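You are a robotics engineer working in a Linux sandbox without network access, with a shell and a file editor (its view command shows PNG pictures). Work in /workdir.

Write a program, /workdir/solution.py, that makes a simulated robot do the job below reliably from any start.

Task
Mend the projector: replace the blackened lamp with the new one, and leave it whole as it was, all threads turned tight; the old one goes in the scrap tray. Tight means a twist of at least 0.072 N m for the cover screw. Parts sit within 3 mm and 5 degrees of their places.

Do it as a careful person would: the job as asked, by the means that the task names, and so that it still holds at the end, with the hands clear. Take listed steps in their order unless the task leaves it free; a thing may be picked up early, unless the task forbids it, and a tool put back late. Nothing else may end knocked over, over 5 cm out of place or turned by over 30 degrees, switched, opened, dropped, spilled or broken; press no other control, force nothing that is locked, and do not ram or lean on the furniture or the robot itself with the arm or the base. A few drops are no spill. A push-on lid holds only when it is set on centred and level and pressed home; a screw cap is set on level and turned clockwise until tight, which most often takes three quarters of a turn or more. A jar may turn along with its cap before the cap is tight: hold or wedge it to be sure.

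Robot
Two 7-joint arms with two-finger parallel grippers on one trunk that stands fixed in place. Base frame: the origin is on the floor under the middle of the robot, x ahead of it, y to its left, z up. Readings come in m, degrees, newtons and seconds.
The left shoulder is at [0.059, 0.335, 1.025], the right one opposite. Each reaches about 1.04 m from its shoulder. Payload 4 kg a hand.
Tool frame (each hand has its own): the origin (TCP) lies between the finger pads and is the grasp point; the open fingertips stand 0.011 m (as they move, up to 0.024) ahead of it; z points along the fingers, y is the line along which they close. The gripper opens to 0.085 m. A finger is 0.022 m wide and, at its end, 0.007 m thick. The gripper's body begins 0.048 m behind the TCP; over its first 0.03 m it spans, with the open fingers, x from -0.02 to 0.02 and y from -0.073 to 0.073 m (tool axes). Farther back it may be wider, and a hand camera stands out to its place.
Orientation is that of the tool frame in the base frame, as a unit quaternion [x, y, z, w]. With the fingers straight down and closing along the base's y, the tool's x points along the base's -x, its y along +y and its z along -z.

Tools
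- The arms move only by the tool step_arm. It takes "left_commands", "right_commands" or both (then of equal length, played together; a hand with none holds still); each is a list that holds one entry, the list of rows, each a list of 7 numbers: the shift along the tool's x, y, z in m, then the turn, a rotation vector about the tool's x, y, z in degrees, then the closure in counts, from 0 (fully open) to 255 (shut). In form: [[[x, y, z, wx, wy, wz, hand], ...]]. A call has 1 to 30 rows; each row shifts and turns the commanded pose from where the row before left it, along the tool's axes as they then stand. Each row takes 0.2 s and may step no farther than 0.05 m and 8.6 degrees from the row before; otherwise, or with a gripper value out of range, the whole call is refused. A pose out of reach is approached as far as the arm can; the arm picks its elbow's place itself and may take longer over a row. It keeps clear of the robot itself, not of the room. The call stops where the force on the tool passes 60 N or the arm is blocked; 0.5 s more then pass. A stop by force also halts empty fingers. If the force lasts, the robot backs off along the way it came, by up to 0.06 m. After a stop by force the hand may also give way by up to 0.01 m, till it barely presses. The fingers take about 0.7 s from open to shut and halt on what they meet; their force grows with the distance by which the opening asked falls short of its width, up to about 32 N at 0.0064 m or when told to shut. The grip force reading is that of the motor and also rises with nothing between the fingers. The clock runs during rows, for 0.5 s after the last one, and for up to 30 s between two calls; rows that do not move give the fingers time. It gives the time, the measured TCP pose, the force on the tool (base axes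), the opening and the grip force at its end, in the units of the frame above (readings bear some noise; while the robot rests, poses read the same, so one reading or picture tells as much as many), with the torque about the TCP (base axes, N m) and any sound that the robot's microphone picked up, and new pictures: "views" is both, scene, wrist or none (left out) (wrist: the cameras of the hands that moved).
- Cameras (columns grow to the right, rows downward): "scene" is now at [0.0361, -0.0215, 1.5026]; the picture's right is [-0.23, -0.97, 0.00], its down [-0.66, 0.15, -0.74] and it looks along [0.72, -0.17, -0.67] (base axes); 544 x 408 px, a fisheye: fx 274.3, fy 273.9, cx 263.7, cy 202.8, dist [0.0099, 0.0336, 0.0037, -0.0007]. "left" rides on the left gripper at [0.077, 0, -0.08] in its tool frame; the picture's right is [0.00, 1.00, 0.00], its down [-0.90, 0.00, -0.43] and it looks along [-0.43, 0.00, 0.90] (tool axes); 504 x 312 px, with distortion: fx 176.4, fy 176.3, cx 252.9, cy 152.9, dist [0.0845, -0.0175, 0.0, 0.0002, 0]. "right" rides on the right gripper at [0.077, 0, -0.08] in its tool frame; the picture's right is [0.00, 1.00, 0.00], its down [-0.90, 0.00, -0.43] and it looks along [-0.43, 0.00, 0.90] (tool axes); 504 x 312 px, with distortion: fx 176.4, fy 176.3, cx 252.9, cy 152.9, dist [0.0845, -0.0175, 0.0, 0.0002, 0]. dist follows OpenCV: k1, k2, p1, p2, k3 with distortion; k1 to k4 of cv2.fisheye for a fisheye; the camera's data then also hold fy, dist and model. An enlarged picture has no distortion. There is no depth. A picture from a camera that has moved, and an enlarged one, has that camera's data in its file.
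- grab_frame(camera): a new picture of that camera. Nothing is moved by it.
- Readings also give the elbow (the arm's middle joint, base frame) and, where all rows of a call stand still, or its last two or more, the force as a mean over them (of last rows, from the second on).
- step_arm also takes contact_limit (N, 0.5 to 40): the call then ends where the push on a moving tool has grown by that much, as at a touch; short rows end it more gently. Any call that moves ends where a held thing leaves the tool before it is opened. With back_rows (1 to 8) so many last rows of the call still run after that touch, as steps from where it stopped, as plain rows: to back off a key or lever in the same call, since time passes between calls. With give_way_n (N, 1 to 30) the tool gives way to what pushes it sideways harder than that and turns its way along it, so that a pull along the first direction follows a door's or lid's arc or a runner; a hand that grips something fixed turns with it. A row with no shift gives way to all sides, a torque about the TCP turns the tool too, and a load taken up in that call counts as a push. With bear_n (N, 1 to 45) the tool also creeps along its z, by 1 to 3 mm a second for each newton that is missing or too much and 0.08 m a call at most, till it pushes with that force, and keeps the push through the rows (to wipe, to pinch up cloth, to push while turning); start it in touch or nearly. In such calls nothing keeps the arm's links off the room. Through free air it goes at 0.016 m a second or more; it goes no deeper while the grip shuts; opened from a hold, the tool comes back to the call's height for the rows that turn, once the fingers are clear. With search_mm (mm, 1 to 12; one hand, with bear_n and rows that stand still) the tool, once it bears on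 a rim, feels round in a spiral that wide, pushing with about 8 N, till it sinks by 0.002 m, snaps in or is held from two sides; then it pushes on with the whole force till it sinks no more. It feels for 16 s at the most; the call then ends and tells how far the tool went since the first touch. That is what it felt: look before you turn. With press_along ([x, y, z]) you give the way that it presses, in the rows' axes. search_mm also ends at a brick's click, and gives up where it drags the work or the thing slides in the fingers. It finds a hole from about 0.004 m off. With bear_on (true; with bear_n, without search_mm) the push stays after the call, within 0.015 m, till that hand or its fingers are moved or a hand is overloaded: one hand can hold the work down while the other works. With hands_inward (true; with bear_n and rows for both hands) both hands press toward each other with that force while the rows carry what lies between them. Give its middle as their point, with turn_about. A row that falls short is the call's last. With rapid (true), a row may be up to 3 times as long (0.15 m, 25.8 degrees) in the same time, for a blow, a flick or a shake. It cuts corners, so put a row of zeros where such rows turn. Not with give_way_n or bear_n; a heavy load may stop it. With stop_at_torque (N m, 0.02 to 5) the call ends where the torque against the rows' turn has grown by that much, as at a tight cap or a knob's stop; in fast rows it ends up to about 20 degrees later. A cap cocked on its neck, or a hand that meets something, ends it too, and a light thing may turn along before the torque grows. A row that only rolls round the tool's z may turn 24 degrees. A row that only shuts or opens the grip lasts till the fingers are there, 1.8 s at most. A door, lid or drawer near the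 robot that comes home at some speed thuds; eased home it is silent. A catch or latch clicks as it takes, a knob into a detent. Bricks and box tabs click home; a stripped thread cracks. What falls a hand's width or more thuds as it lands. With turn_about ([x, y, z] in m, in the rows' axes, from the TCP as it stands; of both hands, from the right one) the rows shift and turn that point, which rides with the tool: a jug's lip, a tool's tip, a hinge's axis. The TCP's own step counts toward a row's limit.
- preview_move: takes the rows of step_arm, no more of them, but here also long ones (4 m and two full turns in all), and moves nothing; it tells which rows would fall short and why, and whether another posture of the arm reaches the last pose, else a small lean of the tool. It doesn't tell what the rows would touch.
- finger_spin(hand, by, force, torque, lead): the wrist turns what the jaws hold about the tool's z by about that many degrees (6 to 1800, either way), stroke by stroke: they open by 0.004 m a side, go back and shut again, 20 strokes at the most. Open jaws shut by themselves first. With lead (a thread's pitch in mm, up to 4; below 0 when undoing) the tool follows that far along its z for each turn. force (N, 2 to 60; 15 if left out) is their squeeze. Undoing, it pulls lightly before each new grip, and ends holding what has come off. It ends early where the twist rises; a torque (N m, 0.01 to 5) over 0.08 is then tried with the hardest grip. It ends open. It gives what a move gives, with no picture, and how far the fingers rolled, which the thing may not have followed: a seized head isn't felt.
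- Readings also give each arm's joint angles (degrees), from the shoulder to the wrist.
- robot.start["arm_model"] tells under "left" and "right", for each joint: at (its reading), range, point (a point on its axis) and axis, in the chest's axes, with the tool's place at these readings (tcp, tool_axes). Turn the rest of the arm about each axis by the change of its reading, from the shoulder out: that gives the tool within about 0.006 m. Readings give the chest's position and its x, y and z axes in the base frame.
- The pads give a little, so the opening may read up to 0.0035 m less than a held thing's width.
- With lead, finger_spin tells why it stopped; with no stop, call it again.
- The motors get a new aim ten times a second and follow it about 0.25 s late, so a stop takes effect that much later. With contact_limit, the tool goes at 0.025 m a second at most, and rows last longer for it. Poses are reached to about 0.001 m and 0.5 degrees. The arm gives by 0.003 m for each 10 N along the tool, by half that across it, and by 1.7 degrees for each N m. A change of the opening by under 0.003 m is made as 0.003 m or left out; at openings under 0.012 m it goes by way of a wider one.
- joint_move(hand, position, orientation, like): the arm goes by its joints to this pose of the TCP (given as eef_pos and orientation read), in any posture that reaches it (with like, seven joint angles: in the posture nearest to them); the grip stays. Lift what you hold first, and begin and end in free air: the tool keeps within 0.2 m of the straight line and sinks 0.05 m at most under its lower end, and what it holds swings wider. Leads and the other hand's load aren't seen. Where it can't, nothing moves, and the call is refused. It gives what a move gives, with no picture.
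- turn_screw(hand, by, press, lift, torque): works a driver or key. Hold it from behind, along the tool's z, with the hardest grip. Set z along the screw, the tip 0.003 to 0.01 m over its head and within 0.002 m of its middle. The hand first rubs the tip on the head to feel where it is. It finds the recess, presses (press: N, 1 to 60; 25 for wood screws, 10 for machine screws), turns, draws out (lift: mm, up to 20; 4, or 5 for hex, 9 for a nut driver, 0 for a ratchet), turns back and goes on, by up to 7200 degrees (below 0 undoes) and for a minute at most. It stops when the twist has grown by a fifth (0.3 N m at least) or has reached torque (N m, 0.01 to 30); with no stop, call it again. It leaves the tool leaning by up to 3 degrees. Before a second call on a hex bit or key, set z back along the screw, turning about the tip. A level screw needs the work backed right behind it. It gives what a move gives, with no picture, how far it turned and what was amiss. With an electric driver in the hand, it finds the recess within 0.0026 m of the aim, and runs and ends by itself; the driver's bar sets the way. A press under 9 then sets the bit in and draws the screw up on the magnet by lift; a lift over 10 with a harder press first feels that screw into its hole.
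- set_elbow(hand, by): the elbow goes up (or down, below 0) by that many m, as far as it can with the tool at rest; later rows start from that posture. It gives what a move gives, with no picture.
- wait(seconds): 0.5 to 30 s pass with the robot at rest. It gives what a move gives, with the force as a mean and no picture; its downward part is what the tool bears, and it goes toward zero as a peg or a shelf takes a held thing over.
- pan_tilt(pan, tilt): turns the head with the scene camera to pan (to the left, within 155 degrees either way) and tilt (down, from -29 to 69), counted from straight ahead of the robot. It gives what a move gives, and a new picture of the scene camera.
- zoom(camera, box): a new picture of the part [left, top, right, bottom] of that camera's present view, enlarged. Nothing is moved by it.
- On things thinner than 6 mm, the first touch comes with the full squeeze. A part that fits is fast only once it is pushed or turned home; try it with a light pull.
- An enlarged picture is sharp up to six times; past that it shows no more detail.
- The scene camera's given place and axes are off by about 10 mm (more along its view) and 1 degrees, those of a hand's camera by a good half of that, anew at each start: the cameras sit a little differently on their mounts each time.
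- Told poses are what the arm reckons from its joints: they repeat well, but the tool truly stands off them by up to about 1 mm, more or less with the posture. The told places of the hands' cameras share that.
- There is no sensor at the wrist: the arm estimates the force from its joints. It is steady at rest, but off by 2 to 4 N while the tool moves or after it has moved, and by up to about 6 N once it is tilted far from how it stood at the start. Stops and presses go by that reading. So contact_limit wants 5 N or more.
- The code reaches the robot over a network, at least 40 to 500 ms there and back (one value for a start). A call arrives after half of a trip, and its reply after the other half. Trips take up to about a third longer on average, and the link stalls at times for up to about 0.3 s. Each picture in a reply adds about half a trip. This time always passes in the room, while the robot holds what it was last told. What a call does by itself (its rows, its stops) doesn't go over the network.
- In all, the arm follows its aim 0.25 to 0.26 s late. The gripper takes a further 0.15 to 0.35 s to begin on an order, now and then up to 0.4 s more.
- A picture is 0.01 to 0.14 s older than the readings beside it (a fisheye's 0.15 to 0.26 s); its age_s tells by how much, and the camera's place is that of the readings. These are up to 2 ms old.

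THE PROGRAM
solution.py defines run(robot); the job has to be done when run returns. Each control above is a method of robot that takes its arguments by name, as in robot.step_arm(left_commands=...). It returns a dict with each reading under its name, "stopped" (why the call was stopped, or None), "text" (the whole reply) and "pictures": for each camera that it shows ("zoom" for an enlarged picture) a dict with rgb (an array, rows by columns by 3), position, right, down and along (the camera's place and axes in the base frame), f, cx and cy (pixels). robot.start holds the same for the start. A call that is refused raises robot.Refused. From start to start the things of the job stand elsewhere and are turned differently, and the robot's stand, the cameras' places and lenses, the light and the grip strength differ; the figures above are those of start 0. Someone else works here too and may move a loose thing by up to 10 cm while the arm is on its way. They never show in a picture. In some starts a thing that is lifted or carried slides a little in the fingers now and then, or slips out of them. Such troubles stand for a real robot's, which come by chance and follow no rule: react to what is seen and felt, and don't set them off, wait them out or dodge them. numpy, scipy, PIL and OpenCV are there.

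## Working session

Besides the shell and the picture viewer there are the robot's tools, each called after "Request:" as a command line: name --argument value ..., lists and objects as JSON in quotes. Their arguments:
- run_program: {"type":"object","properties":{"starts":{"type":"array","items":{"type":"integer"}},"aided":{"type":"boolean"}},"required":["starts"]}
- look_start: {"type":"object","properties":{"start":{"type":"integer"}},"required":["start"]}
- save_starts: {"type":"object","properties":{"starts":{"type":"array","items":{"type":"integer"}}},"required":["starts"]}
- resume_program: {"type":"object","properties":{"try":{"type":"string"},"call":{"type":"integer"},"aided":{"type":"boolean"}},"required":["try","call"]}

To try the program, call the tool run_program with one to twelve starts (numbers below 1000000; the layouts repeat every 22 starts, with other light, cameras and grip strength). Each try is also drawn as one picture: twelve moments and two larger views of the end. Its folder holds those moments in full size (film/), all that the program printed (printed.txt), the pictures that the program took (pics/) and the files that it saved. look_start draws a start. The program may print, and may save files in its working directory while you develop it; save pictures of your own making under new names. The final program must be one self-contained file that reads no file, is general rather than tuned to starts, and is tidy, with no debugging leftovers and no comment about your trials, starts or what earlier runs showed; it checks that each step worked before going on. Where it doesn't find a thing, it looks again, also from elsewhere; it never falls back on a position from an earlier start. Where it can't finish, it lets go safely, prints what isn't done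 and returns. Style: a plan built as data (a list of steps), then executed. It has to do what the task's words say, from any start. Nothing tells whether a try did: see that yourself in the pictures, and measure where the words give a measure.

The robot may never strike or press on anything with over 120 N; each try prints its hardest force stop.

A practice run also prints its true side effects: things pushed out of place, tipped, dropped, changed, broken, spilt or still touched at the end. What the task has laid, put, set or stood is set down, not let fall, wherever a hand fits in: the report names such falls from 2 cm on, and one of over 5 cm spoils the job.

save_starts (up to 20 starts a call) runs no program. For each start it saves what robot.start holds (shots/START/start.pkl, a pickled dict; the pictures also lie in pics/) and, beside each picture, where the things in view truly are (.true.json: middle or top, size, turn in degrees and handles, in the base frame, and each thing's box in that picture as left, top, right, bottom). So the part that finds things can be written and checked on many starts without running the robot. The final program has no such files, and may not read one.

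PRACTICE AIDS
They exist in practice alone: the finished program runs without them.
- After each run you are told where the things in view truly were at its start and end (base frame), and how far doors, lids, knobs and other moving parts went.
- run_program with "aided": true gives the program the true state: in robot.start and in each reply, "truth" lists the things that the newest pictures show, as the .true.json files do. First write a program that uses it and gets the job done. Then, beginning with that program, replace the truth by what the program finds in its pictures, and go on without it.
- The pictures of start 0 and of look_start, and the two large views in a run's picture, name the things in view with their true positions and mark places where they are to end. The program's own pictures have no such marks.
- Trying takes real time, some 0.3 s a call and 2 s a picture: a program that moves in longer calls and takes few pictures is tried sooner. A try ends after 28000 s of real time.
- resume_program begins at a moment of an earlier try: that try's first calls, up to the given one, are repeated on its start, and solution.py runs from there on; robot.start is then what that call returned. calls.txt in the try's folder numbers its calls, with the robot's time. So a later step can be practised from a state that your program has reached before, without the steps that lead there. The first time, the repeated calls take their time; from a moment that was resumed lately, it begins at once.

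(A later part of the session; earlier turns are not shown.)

```bash
cd /workdir && wc -l src/*.py && awk 'length>120{print FILENAME": "FNR}' src/*.py && cat build.sh && cat smoke.sh && cat src/00_head.py src/10_parts.py
```

```text
   119 src/00_head.py
   272 src/10_parts.py
   249 src/20_vision.py
   375 src/30_arm.py
   504 src/40_bench.py
   640 src/50_job.py
    64 src/60_plan.py
  2223 total
#!/bin/bash
# ./build.sh final | ./build.sh dev ['extra python']
cd /workdir; cat src/*.py > solution.py
if [ "$1" = dev ]; then cat dev/hooks.py >> solution.py; echo -e "$2" >> solution.py; fi
python3 -m py_compile solution.py && wc -l solution.py
#!/bin/bash
mkdir -p /tmp/smoke; cd /tmp/smoke; rm -f *; python3 -m pyflakes /workdir/solution.py 2>/dev/null | grep -i undefined; python3 - <<'PY'
import runpy,pickle
class R:
    start=pickle.load(open('/workdir/shots/0/start.pkl','rb'))
    class Refused(Exception): pass
    def __getattr__(s,n):
        def f(**k): raise SystemExit('smoke ok: first call '+n)
        return f
runpy.run_path('/workdir/solution.py')['run'](R())
PY
"""Replace the projector's blackened lamp with the new one.

The head camera finds the parts and the hand cameras measure them, both by matching known outlines.  The stubby
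screwdriver breaks the cover screws loose and gives them their last, tight turn; the fingers spin them out and in.
While the cover is off, the screws stand in the two hollow pegs on the board.

Lengths are in metres and angles in degrees.  A pose is a 4 x 4 matrix, in the base frame unless said otherwise.
"""
from collections import namedtuple
from functools import lru_cache, partial
from itertools import product

import cv2
import numpy as np
from scipy.linalg import block_diag
from scipy.ndimage import map_coordinates, maximum_filter1d
from scipy.spatial import ConvexHull
from scipy.spatial.transform import Rotation


class Trouble(Exception):
    """A step did not work."""


# ---------------------------------------------------------------------------------------------------- geometry

X, Y, Z = np.eye(3)
MM = 0.001


def frame(position=(0, 0, 0), axes=np.eye(3)):
    pose = np.eye(4)
    pose[:3, :3], pose[:3, 3] = axes, position
    return pose


def turn(vector):
    """The pose that turns by a rotation vector."""
    return frame(axes=Rotation.from_rotvec(vector, degrees=True).as_matrix())


def turn_of(pose):
    return Rotation.from_matrix(pose[:3, :3]).as_rotvec(degrees=True)


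def turned_about(pose, point, vector):
    return frame(point) @ turn(vector) @ frame(-np.asarray(point)) @ pose


def shifted(pose, by):
    return frame(by) @ pose


def at_height(pose, height):
    return shifted(pose, (height - pose[2, 3]) * Z)


def at_least(pose, height):
    return at_height(pose, max(height, pose[2, 3]))


def inverse(pose):
    return np.linalg.inv(pose)


def apply(pose, points):
    return np.asarray(points) @ pose[:3, :3].T + pose[:3, 3]


def unit(vector):
    return vector / (np.linalg.norm(vector, axis=-1, keepdims=True) + 1e-12)


def distance(a, b):
    return float(np.linalg.norm(np.subtract(a, b)))


def level_distance(a, b):
    return np.linalg.norm(np.subtract(a, b)[..., :2], axis=-1)


def angle_between(a, b):
    return np.degrees(np.arccos(np.clip(np.sum(unit(a) * unit(b), axis=-1), -1, 1)))


def swing_between(a, b):
    """The least rotation vector that takes direction a to direction b."""
    return unit(np.cross(a, b)) * angle_between(a, b)


def bearing(vector):
    return np.degrees(np.arctan2(vector[1], vector[0]))


def wrapped(angle, period=360):
    return (angle + period / 2) % period - period / 2


def pointing(heading, tilt=0, roll=0):
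    """A hand that points down, leans by tilt towards heading and is rolled; unrolled, its camera trails."""
    return frame(axes=Rotation.from_euler("ZYZ", [heading, 180 - tilt, roll], degrees=True).as_matrix())


def gap_between(a, b):
    """How far apart two boxes are at least; each is given by its eight corners."""
    sides_a, sides_b = unit(a[[1, 2, 4]] - a[0]), unit(b[[1, 2, 4]] - b[0])
    axes = np.vstack([sides_a, sides_b, unit(np.cross(sides_a[:, None], sides_b).reshape(9, 3))])
    a, b = a @ axes.T, b @ axes.T
    return np.maximum(a.min(axis=0) - b.max(axis=0), b.min(axis=0) - a.max(axis=0)).max()


def freedom(shifts, turns, axes=np.eye(3)):
    """How far a pose may be off: in millimetres along each axis, and in degrees about it."""
    return block_diag(axes * shifts * MM, axes * np.radians(turns))


def is_near(pose, other, within, degrees):
    error = inverse(pose) @ other
    return np.linalg.norm(error[:3, 3]) < within and np.linalg.norm(turn_of(error)) < degrees


# ---------------------------------------------------------------------------------------------------- the parts

# A tint is a mix of red, green and blue that is higher on a shape than round it.
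DARK, LIGHT = (-.33, -.33, -.33), (.33, .33, .33)
RED, AMBER, BLUE, STEEL = (.8, -1, 0), (.4, 0, -.9), (-1, -.4, 1.2), (1.3, 0, -1)
ANY, HIDES = None, ()  # any edge will do; the shape only hides others
FOREIGN = "foreign"  # any hue that differs from the surface round about


class Shape:
    """A convex body or patch, or a single edge with the tint on its right.  Its points are given in millimetres."""

    def __init__(self, points, tint):
        self.points, self.tint = MM * np.array(points, float), tint
        self.box = np.array(list(product(*zip(self.points.min(axis=0), self.points.max(axis=0)))))
        self.solid = np.linalg.matrix_rank(self.points - self.points[0], 1e-6) == 3
        if self.solid:
            self.faces = np.unique(ConvexHull(self.points).equations.round(7), axis=0) + [0, 0, 0, 0.1 * MM]

    def hides(self, eye, points):
        if not self.solid:
            return np.zeros(len(points), bool)
        start, end = self.faces @ np.append(eye, 1), points @ self.faces[:, :3].T + self.faces[:, 3]
        crossing = start / (start - end + 1e-15)
        enters = np.where(start > 0, np.where(end < 0, crossing, 1), 0).max(axis=1)
        return enters < np.where((start <= 0) & (end > 0), crossing, 1).min(axis=1)


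def in_sight(eye, points, in_the_way):
    """Which of the points can be seen past the (shapes, pose) pairs."""
    seen = np.ones(len(points), bool)
    for shapes, pose in in_the_way:
        back = inverse(pose)
        local_eye, local_points = apply(back, eye), apply(back, points)
        for shape in shapes:
            seen &= ~shape.hides(local_eye, local_points)
    return seen


def lathe(profile, tint, at=(0, 0), squareness=2):
    """A body round the z axis, from (height, radius) pairs."""
    angles = np.linspace(0, 2 * np.pi, 32, endpoint=False)
    ring = np.stack([np.cos(angles), np.sin(angles)], axis=1)
    ring = ring / np.linalg.norm(ring, squareness, axis=1, keepdims=True)
    return Shape([(*(at + radius * way), height) for height, radius in profile for way in ring], tint)


def block(xs, ys, zs, tint=HIDES):
    return Shape(list(product(xs, ys, zs)), tint)


def mirrored(tint, *edges):
    """The edges, and their images on the other side of y = 0."""
    return [Shape(ends, tint) for a, b in edges for ends in ([a, b], np.multiply([b, a], [1, -1, 1]))]


def middle_of(shapes):
    corners = np.vstack([shape.box for shape in shapes])
    return (corners.min(axis=0) + corners.max(axis=0)) / 2


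def radius_of(shapes):
    return np.linalg.norm(np.vstack([shape.points for shape in shapes]) - middle_of(shapes), axis=1).max()


# The open fingers as their own camera sees them, in the tool frame.
FINGER_RIMS = mirrored(
    DARK, [(9.56, -49.3, 9.38), (9.56, -43.7, 9.38)], [(6, -42.5, 11), (-5, -42.5, 11)],
    [(-10.91, -42.5, 3), (-10.91, -42.5, -24)], [(-10.91, -43.5, -26.25), (-10.91, -46, -26.25)],
    [(7, -55.77, -22), (7, -55.77, -11)], [(7, -68.44, -33.77), (7, -62.34, -31.56)])
FINGER_SEAMS = mirrored(
    DARK, [(10.91, -43.95, -23), (10.91, -43.95, 4)], [(10.91, -48.9, -26.36), (10.91, -45.1, -26.36)],
    [(10.91, -49.05, -8), (10.91, -49.05, -24)])

# The projector and all that sits in it share one frame: on the deck, under the middle of the lamp; the lens is to -x.
DECK_HEIGHT, COVER_TOP = 0.0672, 0.0763
POSTS = [(36.5, 15), (-36.5, -15)]
GATE = block((-73, -66), (-52, 52), (-5, 73))
PROJECTOR = [
    block((-136, 58), (-58, 58), (-57, -5), BLUE), block((-132, -73), (-30, 30), (-5, 59), BLUE), GATE,
    block((-179, -132), (-19, 19), (15, 53), DARK), lathe([(0, 15.1), (12.9, 15.1)], HIDES),
    *[lathe([(0, 4.5), (72, 4.5)], HIDES, at) for at in POSTS]]
DECK = [
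    block((-45.4, 45.4), (-23, 23), [0], STEEL), lathe([(12.9, 15.1)], ANY), lathe([(12.9, 8.4)], DARK),
    *[lathe([(72, 4.5)], ANY, at) for at in POSTS], *[shape for shape in PROJECTOR if shape.tint is HIDES]]
COVER = [
    block((-49.9, 49.9), (-27, 27), (-4.7, 76.3), ANY),
    *[block((x - 1.48, x + 1.48), (-16.9, 16.9), [76.3], DARK) for x in 7.755 * np.arange(-2.5, 3)],
    *[block((-33.6, 33.6), [y], (z - 1.6, z + 1.6), DARK) for y in (-27, 27) for z in 42.2 + 8 * np.arange(-2, 3)]]
SHIELD = [lathe([(0, 19.5), (17.5, 19.5)], DARK), lathe([(17.5, 19.5), (44.6, 19.5)], ANY),
          lathe([(44.6, 19.5), (65.7, 19.5), (66, 18.3)], DARK)]
LAMP_ENDS = [lathe([(0, 6.2), (0.6, 7.75), (16.1, 7.75)], AMBER),
             lathe([(48.9, 12.35), (52.7, 12.35), (55.5, 9.2), (57, 3)], ANY)]
BULB = [(16.1, 9.7), (19.1, 12.35), (48.9, 12.35)]
QUADRANTS = list(product((-1, 1), (-1, 1)))
TRAY = [Shape([(sx * x, sy * y, z) for x, y in ((70, 45), (65, 50)) for sx, sy in QUADRANTS for z in (0, 25)], RED)]
LEAFLET = [block((-150, 150), (-210, 210), (-5, 0), LIGHT)]

# The two hollow pegs for the screws, from between their tops, and the rest of the board that they stand on.
PEG_SPOTS = [(-22.6, 0), (22.6, 0)]
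PEGS = [lathe([(-12, 8.15), (0, 8.15)], ANY, at) for at in PEG_SPOTS]
PEG_TOPS = [lathe([(0, 8.15)], ANY, at) for at in PEG_SPOTS]
PEG_HOLES = [lathe([(0, 2.9)], DARK, at) for at in PEG_SPOTS]
BOARD_CORNER = [Shape([(63, 45, -12), end], ANY) for end in ((-45, 45, -12), (63, -30, -12))]
BOARD = [block((-207, 63), (-215, 45), [-12], ANY),
         *[lathe([(-12, 13.8), (0, 13.8)], ANY, (x, 0)) for x in (-159.5, -90)],
         *[lathe([(0, 8.9)], DARK, (x, 0)) for x in (-159.5, -90)]]
# What a fallen screw may lie against: the board, its two lamp holders and the rails of the screwdriver's cradle.
FIXTURES = [block((-207, 63), (-215, 45), (-20, -12)), *BOARD[1:3],
            *[block((-175, -85), (y - 2, y + 2), (-12, -2)) for y in (-99, -61)]]

# The screwdriver, from its tip along z.
DRIVER = [
    lathe([(0, 1), (1.5, 2.2), (3.4, 2.9), (15.4, 2.9)], DARK), lathe([(15.4, 2.8), (42.5, 2.8)], HIDES),
    lathe([(42.5, 7), (43.8, 12.3), (45.5, 13.7), (54, 12.6)], RED, squareness=2.4),
    lathe([(54, 12.6), (63.3, 16.7), (77.9, 17.4), (88.9, 16.3)], DARK, squareness=2.4),
    lathe([(88.9, 16.3), (90, 14.6), (92.9, 8.8), (95.4, 1)], RED, squareness=2.4)]
# Its bit, as it shows from behind the handle: two shoulders, and the end of the bright shaft.
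BIT = mirrored(DARK, [(0, 3.05, 3.6), (0, 3.05, 11)], [(0, 1.5, 0.4), (0, 2.9, 2.6)]) + mirrored(
    LIGHT, [(-2.5, 1.2, 15.4), (-1.4, 2.4, 15.4)], [(-2.8, 0, 15.4), (-2.6, 1.1, 15.4)])

# A cover screw, from under its head: the whole of it, the head's bevelled top and the edges of its slots.
HEAD_HEIGHT, SHANK_LENGTH, THREAD_LENGTH = 0.0035, 0.007, 0.0028
SCREW = [lathe([(0, 4.5), (2.85, 4.5), (3.5, 3.7)], ANY), lathe([(-7, 1.5), (-6.5, 2), (0, 2)], ANY)]
HEAD_TOP = [lathe([(3.5, 3.7)], ANY), lathe([(2.85, 4.5), (3.5, 3.7)], ANY)]
CROSS = [Shape(apply(turn(angle * Z), [(1.2, y, 3.5), (2.6, y, 3.5)]), ANY)
         for angle in (0, 90, 180, 270) for y in (-0.65, 0.65)]
MOUTH = [lathe([(0, 2.85)], ANY)]  # of a hole for it
# Its flanks mirror what it rests on: all that shows of a fallen one is what faces up.
SCREW_TOP = [lathe([(3.2, 4.2)], FOREIGN), lathe([(3.5, 3.7)], ANY), lathe([(3.5, 2.75)], ANY)]
SCREW_UNDERSIDE = [lathe([(0, 4.5)], FOREIGN), lathe([(-7, 1.5), (-6.5, 2), (0, 2)], ANY)]
SCREW_SIDE = mirrored(
    FOREIGN, [(-2, 0, -5.8), (-1.4, 1, -5.9)], [(-0.7, 1.85, -5.3), (-0.7, 1.75, -1.9)], [(2.2, 2, 4.2), (3.3, 0, 4.2)],
    [(-3.9, 2.4, 0), (-3, 3.4, 0.2)], [(-2.6, 3.8, 1.1), (-2.6, 3.9, 3.6)]) + mirrored(
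    LIGHT, [(-4.5, 0, 0), (-3.9, 2.25, 0)], [(-4.5, 0, 2.7), (-3.9, 2.25, 2.7)], [(-3.1, 2, 4.1), (-3.7, 0, 4.1)])

# How a thing can rest: its pose over the table, and the turns about the vertical that make it look different.
Stance = namedtuple("Stance", "pose turns")
ALL_ROUND, HALF_ROUND, EVERY_WAY = range(0, 360, 15), range(-90, 90, 10), range(0, 360, 30)

# How it is gripped: its width, the fingers' opening beforehand and the least gap that they need, the height on its
# axis where the pads go and the fingertips' least distance from what it rests on; for when it is not upright, the
# directions of the hand's camera from its axis and the hand's leans, best first; and the last stretch of the way
# down, on which the fingers are meant to touch.
Hold = namedtuple("Hold", "width opening least_gap height floor_gap headings leans touch", defaults=[0])
UPRIGHT_LEANS = (0, 5, -5, 10, -10, 15, -15, 20, -20, 25, -25)
PINCH_LEANS = (20, 25, 30, 15, 35, 40)
LYING_LEANS = (45, 40, 50, 35, 30, 25, 20, 10, 0)
BY_BULB = Hold(0.0247, 0.0407, 0.003, 0.036, 0.003, (180, 0), LYING_LEANS)
BY_BASE = Hold(0.0155, 0.0235, -0.008, 0.006, 0.003, (0,), (50, 45))
BY_SLEEVE = Hold(0.039, 0.055, 0.003, 0.056, 0.003, (180, 0), LYING_LEANS)
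BY_SIDES = Hold(0.054, 0.07, 0.003, 0.054, 0.003, (), ())
BY_HANDLE = Hold(0.035, 0.051, 0.003, 0.0775, 0.007, (180,), (15, 20, 10, 25))
BY_HANDLE_ANYHOW = BY_HANDLE._replace(headings=(180, 0), leans=(0, 10, 20, 30, 40))
BY_HEAD = Hold(0.009, 0.0135, 0.002, 0.0015, 0, (180, 0), (0, 15, 30, 45), 0.007)

FROM_ABOVE = 0.155, (0, 15, 30)  # a camera's distance and its slants
ASLANT = [(0.155, (slant, 15)) for slant in (10, 5, 13)]
FAIR_MATCH, LIKELY_MATCH, CLEAR_MATCH, SURE_MATCH = 0.45, 0.53, 0.6, 0.75


def resting(height, turns, pitch=0):
    return Stance(frame(height * Z) @ turn(pitch * Y), turns)


def yaw_of(pose):
    return bearing(pose[:3, 1]) - 90


def is_upright(pose):
    return pose[2, 2] > 0.95


class Part:
    def __init__(self, name, shapes, stances, *holds):
        self.name, self.shapes, self.stances, self.holds = name, shapes, stances, holds
        self.middle, self.radius = middle_of(shapes), radius_of(shapes)
        self.pose = None  # while it is not known, or the part is in a hand
        self.home = self.origin = None  # where it was first picked up, and where last
        self.lost_at = None  # where the hand was when it last let go
        self.give = 4 if self.radius > 0.1 else 1.5  # millimetres that a match may raise or lower it
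        self.least_match, self.clarity = CLEAR_MATCH, 0  # the score that it needs to be believed, and the last one
        self.outlook = self.radius + 0.22, (30, 45, 15)  # from how far it is best looked at, and at what slants

    @property
    def centre(self):
        return apply(self.pose, self.middle)

    def places(self, spots, stance, yaws):
        """Its poses when it rests in that stance with its middle over one of the spots."""
        centred = shifted(stance.pose, -apply(stance.pose, self.middle) * [1, 1, 0])
        return [frame(spot) @ turn(yaw * Z) @ centred for spot in spots for yaw in yaws]

    def poses_at(self, spot):
        """The ways in which it can look when it rests on a spot of the table."""
        return [pose for stance in self.stances for pose in self.places([spot], stance, stance.turns)]

    def is_round(self, pose):
        return abs(pose[2, 2]) > 0.95 and len(self.stances[0].turns) == 1

    def slack(self, pose):
        """How far a match may shift and turn it while it rests."""
        return freedom((10, 10, self.give), (0, 0, 0 if self.is_round(pose) else 5))

    def boxes(self, pose):
        return apply(pose, [shape.box for shape in self.shapes if shape.solid])

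    def share_in_sight(self, pose, eye, in_the_way):
        return in_sight(eye, np.vstack(self.boxes(pose)), in_the_way).mean()

    def grip_in(self, hand, pose):
        """Its pose in the frame of a hand that takes it.  What is round counts as turned like the hand."""
        return inverse(hand) @ pose @ turn(self.is_round(pose) * yaw_of(inverse(pose) @ hand) * Z)

    def grasps(self, pose, hold):
        """The poses of a hand that holds the part where it rests, each with a cost."""
        if is_upright(pose):
            headings, leans = yaw_of(pose) + np.array(ALL_ROUND if self.is_round(pose) else (0, 180)), UPRIGHT_LEANS
        else:
            headings, leans = bearing(pose[:3, 2]) + np.array(hold.headings), hold.leans
        floor = min(apply(pose, shape.points)[:, 2].min() for shape in self.shapes) + hold.floor_gap
        for (rank, lean), heading in product(enumerate(leans), headings):
            hand = pointing(heading, lean, 180)
            along = hand[:3, 2]
            tips = apply(pose, hold.height * Z) + PAD_DEPTH * along
            tips += along * max(floor + FINGER_HALF * abs(hand[2, 0]) - tips[2], 0) / along[2]
            yield 0.4 * rank, shifted(hand, tips - fingertips_ahead(hold.width) * along)


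class Socket:
    """A hole in a thing; the head of a loose screw in it stands so much over its mouth."""

    def __init__(self, thing, mouth, rise):
        self.thing, self.rise, self.offset = thing, rise, frame(mouth)
        self.places = [frame(mouth + rise * Z) @ turn(yaw * Z) for yaw in ALL_ROUND]

    @property
    def mouth(self):
        return self.thing.pose @ self.offset


class Screw(Part):
    ON_ITS_TIP, ON_ITS_HEAD = resting(SHANK_LENGTH, [0]), resting(HEAD_HEIGHT, [0], 180)
    ON_ITS_SIDE, TOPPLING = resting(0.0042, ALL_ROUND, 68), resting(0.012, ALL_ROUND, 105)
    LEANING_IN_A_HOLE = resting(0.0027, ALL_ROUND, 37)

    def __init__(self, hole, peg):
        super().__init__("cover screw", SCREW, [self.ON_ITS_HEAD, self.ON_ITS_SIDE], BY_HEAD)
        self.give, self.least_match, self.outlook = 0, LIKELY_MATCH, FROM_ABOVE
        self.hole, self.peg = hole, peg
        self.socket = hole  # which of the two it is in, if any
        self.slots = None  # their bearing in the projector's frame, when last seen
        self.driven = 0  # how far the driver has turned it since the fingers last did

    def grasps(self, pose, hold):
        """The head goes between the lowest corners of the fingers, which touch what it rests on."""
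        head, rise = apply(pose, hold.height * Z), self.socket.rise if self.socket else 0
        floor = apply(pose, self.shapes[0].points)[:, 2].min() - rise
        if self.is_round(pose):
            headings, rolls = ALL_ROUND, [0]
        else:
            headings, rolls = bearing(pose[:3, 2]) + np.array(hold.headings), (0, 6, -6, 12, -12)
        leans = PINCH_LEANS if is_upright(pose) else hold.leans
        for (rank, lean), heading, roll in product(enumerate(leans), headings, rolls):
            hand = turn(roll * pose[:3, 2]) @ pointing(heading, lean, 180)
            height = head[2] - floor - 0.012 * abs(hand[2, 1])
            inward = min(height / max(2 * hand[2, 0], 0.01), 0.0025)
            depth = (inward * hand[2, 0] - height) / hand[2, 2]
            pinched = apply(hand, [inward - FINGER_HALF, 0, fingertips_ahead(hold.width) - depth])
            yield 0.4 * rank + 0.1 * abs(roll), shifted(hand, head - pinched)
```

```bash
cd /workdir && cat src/20_vision.py
```

```text
# ---------------------------------------------------------------------------------------------------- vision

Match = namedtuple("Match", "pose score")
FAINT_EDGE = 0.012  # a slope of brightness, per pixel, that grain alone can give
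UNSEEN = -9999 - 9999j  # the pixel of a point that another thing hides


def foreign(rgb, reach):
    """For each pixel, from 0 to 1: how much its hue differs from the usual one within so many pixels."""
    hue = np.log(0.05 + cv2.GaussianBlur(rgb, (0, 0), 1))
    hue -= hue.mean(axis=2, keepdims=True)
    usual = cv2.medianBlur(np.uint8(np.clip(128.5 + 200 * hue, 0, 255)), 2 * reach + 1)
    return np.tanh(np.linalg.norm(hue - (np.float32(usual) - 128) / 200, axis=2) / 0.1)


class View:
    """An undistorted picture, with the poses of its camera and of the hand or head that took it."""

    def __init__(self, picture, hand, mount):
        self.hand, self.camera = hand, hand @ mount
        self.eye, self.axes = self.camera[:3, 3], self.camera[:3, :3]
        self.f, self.centre = picture["f"], complex(picture["cx"], picture["cy"])
        self.rgb = picture["rgb"].astype(np.float32) / max(picture["rgb"].mean(), 1)
        self.in_the_way = []
        self.heeded = np.ones(self.rgb.shape[:2], np.float32)

    def project(self, points):
        """Pixels as complex numbers: column + 1j * row."""
        local = (np.asarray(points) - self.eye) @ self.axes
        return self.f * (local[..., 0] + 1j * local[..., 1]) / np.maximum(local[..., 2], MM) + self.centre

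    def ray(self, pixel):
        offset = (pixel - self.centre) / self.f
        return unit(self.axes @ [offset.real, offset.imag, 1])

    def shows(self, pixels, margin=0):
        rows, columns = self.rgb.shape[:2]
        return ((pixels.real >= margin) & (pixels.real <= columns - 1 - margin)
                & (pixels.imag >= margin) & (pixels.imag <= rows - 1 - margin))

    def scale(self, point):
        """Pixels per metre at that point."""
        return self.f / max((point - self.eye) @ self.axes[:, 2], MM)

    def overlook(self, shapes, pose, margin):
        """Take no notice of what lies on the shapes, or within the margin round them."""
        for shape in shapes:
            pixels = self.project(apply(pose, shape.points))
            if abs(pixels).max() < 5000:
                hull = cv2.convexHull(np.int32([pixels.real, pixels.imag]).T.copy())
                cv2.fillConvexPoly(self.heeded, hull, 0)
                cv2.polylines(self.heeded, [hull], True, 0, 1 + min(int(2 * margin * self.scale(pose[:3, 3])), 99))

    @lru_cache(maxsize=8)
    def slope(self, tint, blur):
        """The way and steepness in which a tint falls off; for tint None, any change, with its angle doubled."""
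        image = foreign(self.rgb, 75) if tint is FOREIGN else self.rgb @ np.float32(tint) if tint else self.rgb
        image = cv2.GaussianBlur(image, (0, 0), blur)
        fall = -(cv2.Sobel(image, -1, 1, 0) + 1j * cv2.Sobel(image, -1, 0, 1)) / 8
        if tint is None:
            square = (fall ** 2).mean(axis=2)
            fall = square / np.sqrt(np.abs(square) + 1e-12)
        return (fall * self.heeded).astype(np.complex64)

    @lru_cache(maxsize=20)
    def edges(self, tint, blur):
        """The slope, with all clear edges made equally steep."""
        fall = self.slope(tint, blur)
        return fall / np.hypot(np.abs(fall), np.float32(FAINT_EDGE / blur))


def told_axes(picture):
    return Rotation.from_matrix(np.stack([picture["right"], picture["down"], picture["along"]], axis=1)).as_matrix()


def best(matches):
    return max(matches, key=lambda match: match.score, default=Match(None, -1))


def ranked(matches):
    return sorted(matches, key=lambda match: -match.score)


def pick_up_pixels(image, pixels):
    return map_coordinates(image, [pixels.imag, pixels.real], order=1)


def outline(view, shapes, pose, spacing):
    """For each tint: points along the outline of its shapes, with their pixels and outward normals."""
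    tints, points, normals = [], [], []
    for shape in shapes:
        if shape.tint is HIDES:
            continue
        corners = view.project(apply(pose, shape.points))
        hull = cv2.convexHull(np.float32([corners.real, corners.imag]).T.copy(), returnPoints=False)[:, 0]
        loop = np.array([0, 1]) if len(corners) == 2 else np.append(hull, hull[0])
        run = np.append(0, np.cumsum(np.abs(np.diff(corners[loop]))))
        area = abs(np.sum(corners[loop[:-1]].conj() * corners[loop[1:]]).imag) / 2
        if len(corners) > 2 and not shape.solid and area < 1.7 * run[-1]:
            continue  # a patch too thin to be made out
        count = int(np.clip(run[-1] / spacing, 3, 80))
        at = np.interp((np.arange(count) + 0.5) * run[-1] / count, run, np.arange(len(loop)))
        side = np.minimum(at.astype(int), len(loop) - 2)
        a, b, share = loop[side], loop[side + 1], (at - side)[:, None]
        tints += [shape.tint] * count
        points.append(apply(pose, shape.points[a] * (1 - share) + shape.points[b] * share))
        normals.append(-1j * np.exp(1j * np.angle(corners[b] - corners[a])))
    if not tints:
        return []
    points, normals = np.vstack(points), np.concatenate(normals)
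    facing = in_sight(view.eye, points, [(shapes, pose)])
    pixels = np.where(in_sight(view.eye, points, view.in_the_way), view.project(points), UNSEEN)
    groups = {tint: facing & [tint == other for other in tints] for tint in dict.fromkeys(tints)}
    return [(tint, points[group], pixels[group], normals[group]) for tint, group in groups.items() if group.any()]


def agreement(slope, normals, tint):
    return (slope * np.conj(normals if tint else normals ** 2)).real


def score(view, shapes, pose):
    """How well the picture's edges run along the outline: 0 by chance, 1 at best, and less if little of it shows."""
    votes, shown, total = 0, 0, 0
    for tint, _, pixels, normals in outline(view, shapes, pose, 3):
        seen = view.shows(pixels, 2)
        votes += agreement(pick_up_pixels(view.edges(tint, 1.2), pixels[seen]), normals[seen], tint).sum()
        shown, total = shown + seen.sum(), total + len(pixels)
    return float(votes / max(shown, 0.4 * total, 25))


def slide(view, shapes, pose, reach, blur, normal=Z):
    """The best match that is found by shifting the pose up to reach, in a plane with that normal."""
    middle = apply(pose, middle_of(shapes))
    span = int(reach * view.scale(middle)) + 2
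    rows, columns = view.rgb.shape[:2]
    votes, count = np.zeros((2 * span + 1, 2 * span + 1), np.float32), 0
    for tint, _, pixels, normals in outline(view, shapes, pose, 2.5 * blur):
        edges = view.edges(tint, blur)
        count += len(pixels)
        for pixel, weight in zip(np.round(pixels), np.conj(normals if tint else normals ** 2).astype(np.complex64)):
            top, left = int(pixel.imag) - span, int(pixel.real) - span
            r0, r1 = max(top, 0), min(top + 2 * span + 1, rows)
            c0, c1 = max(left, 0), min(left + 2 * span + 1, columns)
            if r0 < r1 and c0 < c1:
                votes[r0 - top:r1 - top, c0 - left:c1 - left] += (edges[r0:r1, c0:c1] * weight).real
    row, column = np.unravel_index(votes.argmax(), votes.shape)
    ray = view.ray(view.project(middle) + complex(column - span, row - span))
    moved = view.eye + ray * ((middle - view.eye) @ normal) / (ray @ normal)
    return Match(shifted(pose, moved - middle), float(votes.max()) / max(count, 15))


def fit(views, shapes, pose, slack, reaches=(6, 4, 3, 2, 1.5), pivot=None):
    """Draw the outline onto the nearest edges, looking for them less far in each round."""
    moved = np.zeros(6)
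    for reach in reaches:
        about = apply(pose, middle_of(shapes)) if pivot is None else pivot
        steps = np.arange(-reach - 0.5, reach + 0.6, 0.5)
        levers, gaps = [np.zeros((0, 6))], [np.zeros(0)]
        for view in views:
            for tint, points, pixels, normals in outline(view, shapes, pose, 4):
                line = pixels[:, None] + steps * normals[:, None]
                steep = agreement(pick_up_pixels(view.slope(tint, 1.2), line), normals[:, None], tint)
                peak = steep[:, 1:-1].argmax(axis=1) + 1
                before, best, after = (steep[np.arange(len(peak)), peak + k] for k in (-1, 0, 1))
                gap = steps[peak] + 0.25 * (before - after) / np.minimum(before - 2 * best + after, -1e-9)
                good = (best > FAINT_EDGE) & (best >= np.maximum(before, after)) & view.shows(pixels, reach + 2)
                offset = (pixels - view.centre) / view.f
                push = np.stack([normals.real, normals.imag, -(offset * np.conj(normals)).real], axis=1) @ view.axes.T
                push *= (view.f / np.maximum((points - view.eye) @ view.axes[:, 2], MM))[:, None]
                levers.append(np.hstack([push, np.cross(points - about, push)])[good] @ slack)
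                gaps.append(gap[good])
        levers, gaps, step = np.vstack(levers), np.concatenate(gaps), np.zeros(6)
        for _ in range(5):
            weights = 1 / (1 + (3 * (gaps - levers @ step) / reach) ** 2)
            step = np.linalg.solve((levers.T * weights) @ levers + np.eye(6), (levers.T * weights) @ gaps - moved)
        moved += step
        shift, spin = np.split(slack @ step, 2)
        pose = shifted(turned_about(pose, about, np.degrees(spin)), shift)
    return Match(pose, float(np.mean([score(view, shapes, pose) for view in views])))


def locate(view, shapes, guesses, reach, slack):
    """The best match within reach of one of the guesses, the likeliest first; slack gives a pose's freedom."""
    blur = float(np.clip(round(1.5 * MM * view.scale(guesses[0][:3, 3])), 1, 3))
    rough = ranked(slide(view, shapes, guess, reach, blur) for guess in guesses)
    return best(fit([view], shapes, pose, slack(pose)) for pose in [guesses[0]] + [match.pose for match in rough[:3]])


def spots_round(centre, radius, spacing):
    ticks = spacing * np.arange(-int(radius / spacing), int(radius / spacing) + 1)
    return centre + np.dstack([*np.meshgrid(ticks, ticks), np.zeros((len(ticks),) * 2)])


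def sightings(views, part, shapes, centre, radius):
    """Rough matches for a part that rests within radius of a spot, best first.  The last view is the widest."""
    size, found = radius_of(shapes), []
    spacing = max(0.5 * size, 0.07)
    for spot in spots_round(centre, radius + spacing / 2, spacing).reshape(-1, 3):
        poses = part.poses_at(spot)
        middle = apply(poses[0], part.middle)
        margins = [(size + spacing / 2) * view.scale(middle) for view in views[:-1]] + [0]
        view = next((v for v, margin in zip(views, margins) if v.shows(v.project(middle), margin)), None)
        if not view or distance(spot, centre) > radius + spacing / 2:
            continue
        if part.share_in_sight(poses[0], view.eye, view.in_the_way) > 0.3:
            blur = float(np.clip(round(0.06 * size * view.scale(middle)), 1, 3))
            hidden, view.in_the_way = view.in_the_way, []
            matches = ranked(slide(view, shapes, pose, 0.6 * spacing, blur) for pose in poses)
            found += [(match, view) for match in matches[:2]]
            view.in_the_way = hidden
    found.sort(key=lambda pair: -pair[0].score)
    fitted = [fit([view], shapes, match.pose, part.slack(match.pose), (8, 6, 4, 3, 2)) for match, view in found[:16]]
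    distinct = []
    for match in ranked(fitted):
        if all(distance(match.pose[:3, 3], other.pose[:3, 3]) > 0.03 for other in distinct):
            distinct.append(match)
    return distinct


def specks(view, size):
    """The pixels where something so many pixels wide is unlike everything round it, each with how much it is."""
    image = cv2.GaussianBlur(np.log(0.05 + view.rgb), (0, 0), 1)
    image = 3 * image - 2 * image.mean(axis=2, keepdims=True)  # hue counts for more than brightness
    odd = np.ones(image.shape[:2], np.float32)
    for offset in np.round(size * np.exp(2j * np.pi * np.arange(64) / 64)):
        beside = np.roll(image, (int(offset.imag), int(offset.real)), axis=(0, 1))
        odd = np.minimum(odd, np.tanh(abs(image - beside).max(axis=2) / 0.1))
    merit = cv2.GaussianBlur(odd, (0, 0), size / 3) - 1.2 * cv2.GaussianBlur(odd, (0, 0), size)
    peaks = (merit == cv2.dilate(merit, np.ones((2 * size, 2 * size)))) & (merit * view.heeded > 0.15)
    pixels = np.argwhere(peaks) @ [1j, 1]
    return list(zip(merit[peaks] * view.shows(pixels, size), pixels))


def bare_room(view, spots, sample):
    """For a grid of spots: how many cells it is to the rim of the plain surface that most of the sample lies on."""
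    pixels, image = view.project(spots), np.log(0.02 + cv2.GaussianBlur(view.rgb, (0, 0), 1))
    colours = np.dstack([pick_up_pixels(image[..., channel], pixels) for channel in range(3)])
    edges = pick_up_pixels(np.abs(view.slope(None, 1)), pixels)

    def alike(some, colour, tolerance=0.12):
        return (np.ptp(some - colour, axis=-1) < tolerance) & (abs(some[..., 1] - colour[1]) < 0.35)

    sample = sample & alike(colours, max(colours[sample][::10], key=lambda one: alike(colours[sample], one).sum()))
    usual = np.median(colours[sample], axis=0)
    grain = np.percentile(np.ptp(colours[sample] - usual, axis=-1), 30)
    bare = view.shows(pixels, 3) & alike(colours, usual, 0.015 + 4.3 * grain)
    bare &= edges < 0.02 + 3 * np.median(edges[sample])
    patches = cv2.connectedComponents(cv2.erode(np.uint8(bare), np.ones((3, 3))), connectivity=4)[1]
    return 1 + cv2.distanceTransform(np.uint8((patches > 0) & np.isin(patches, patches[sample])), cv2.DIST_L2, 5)
```

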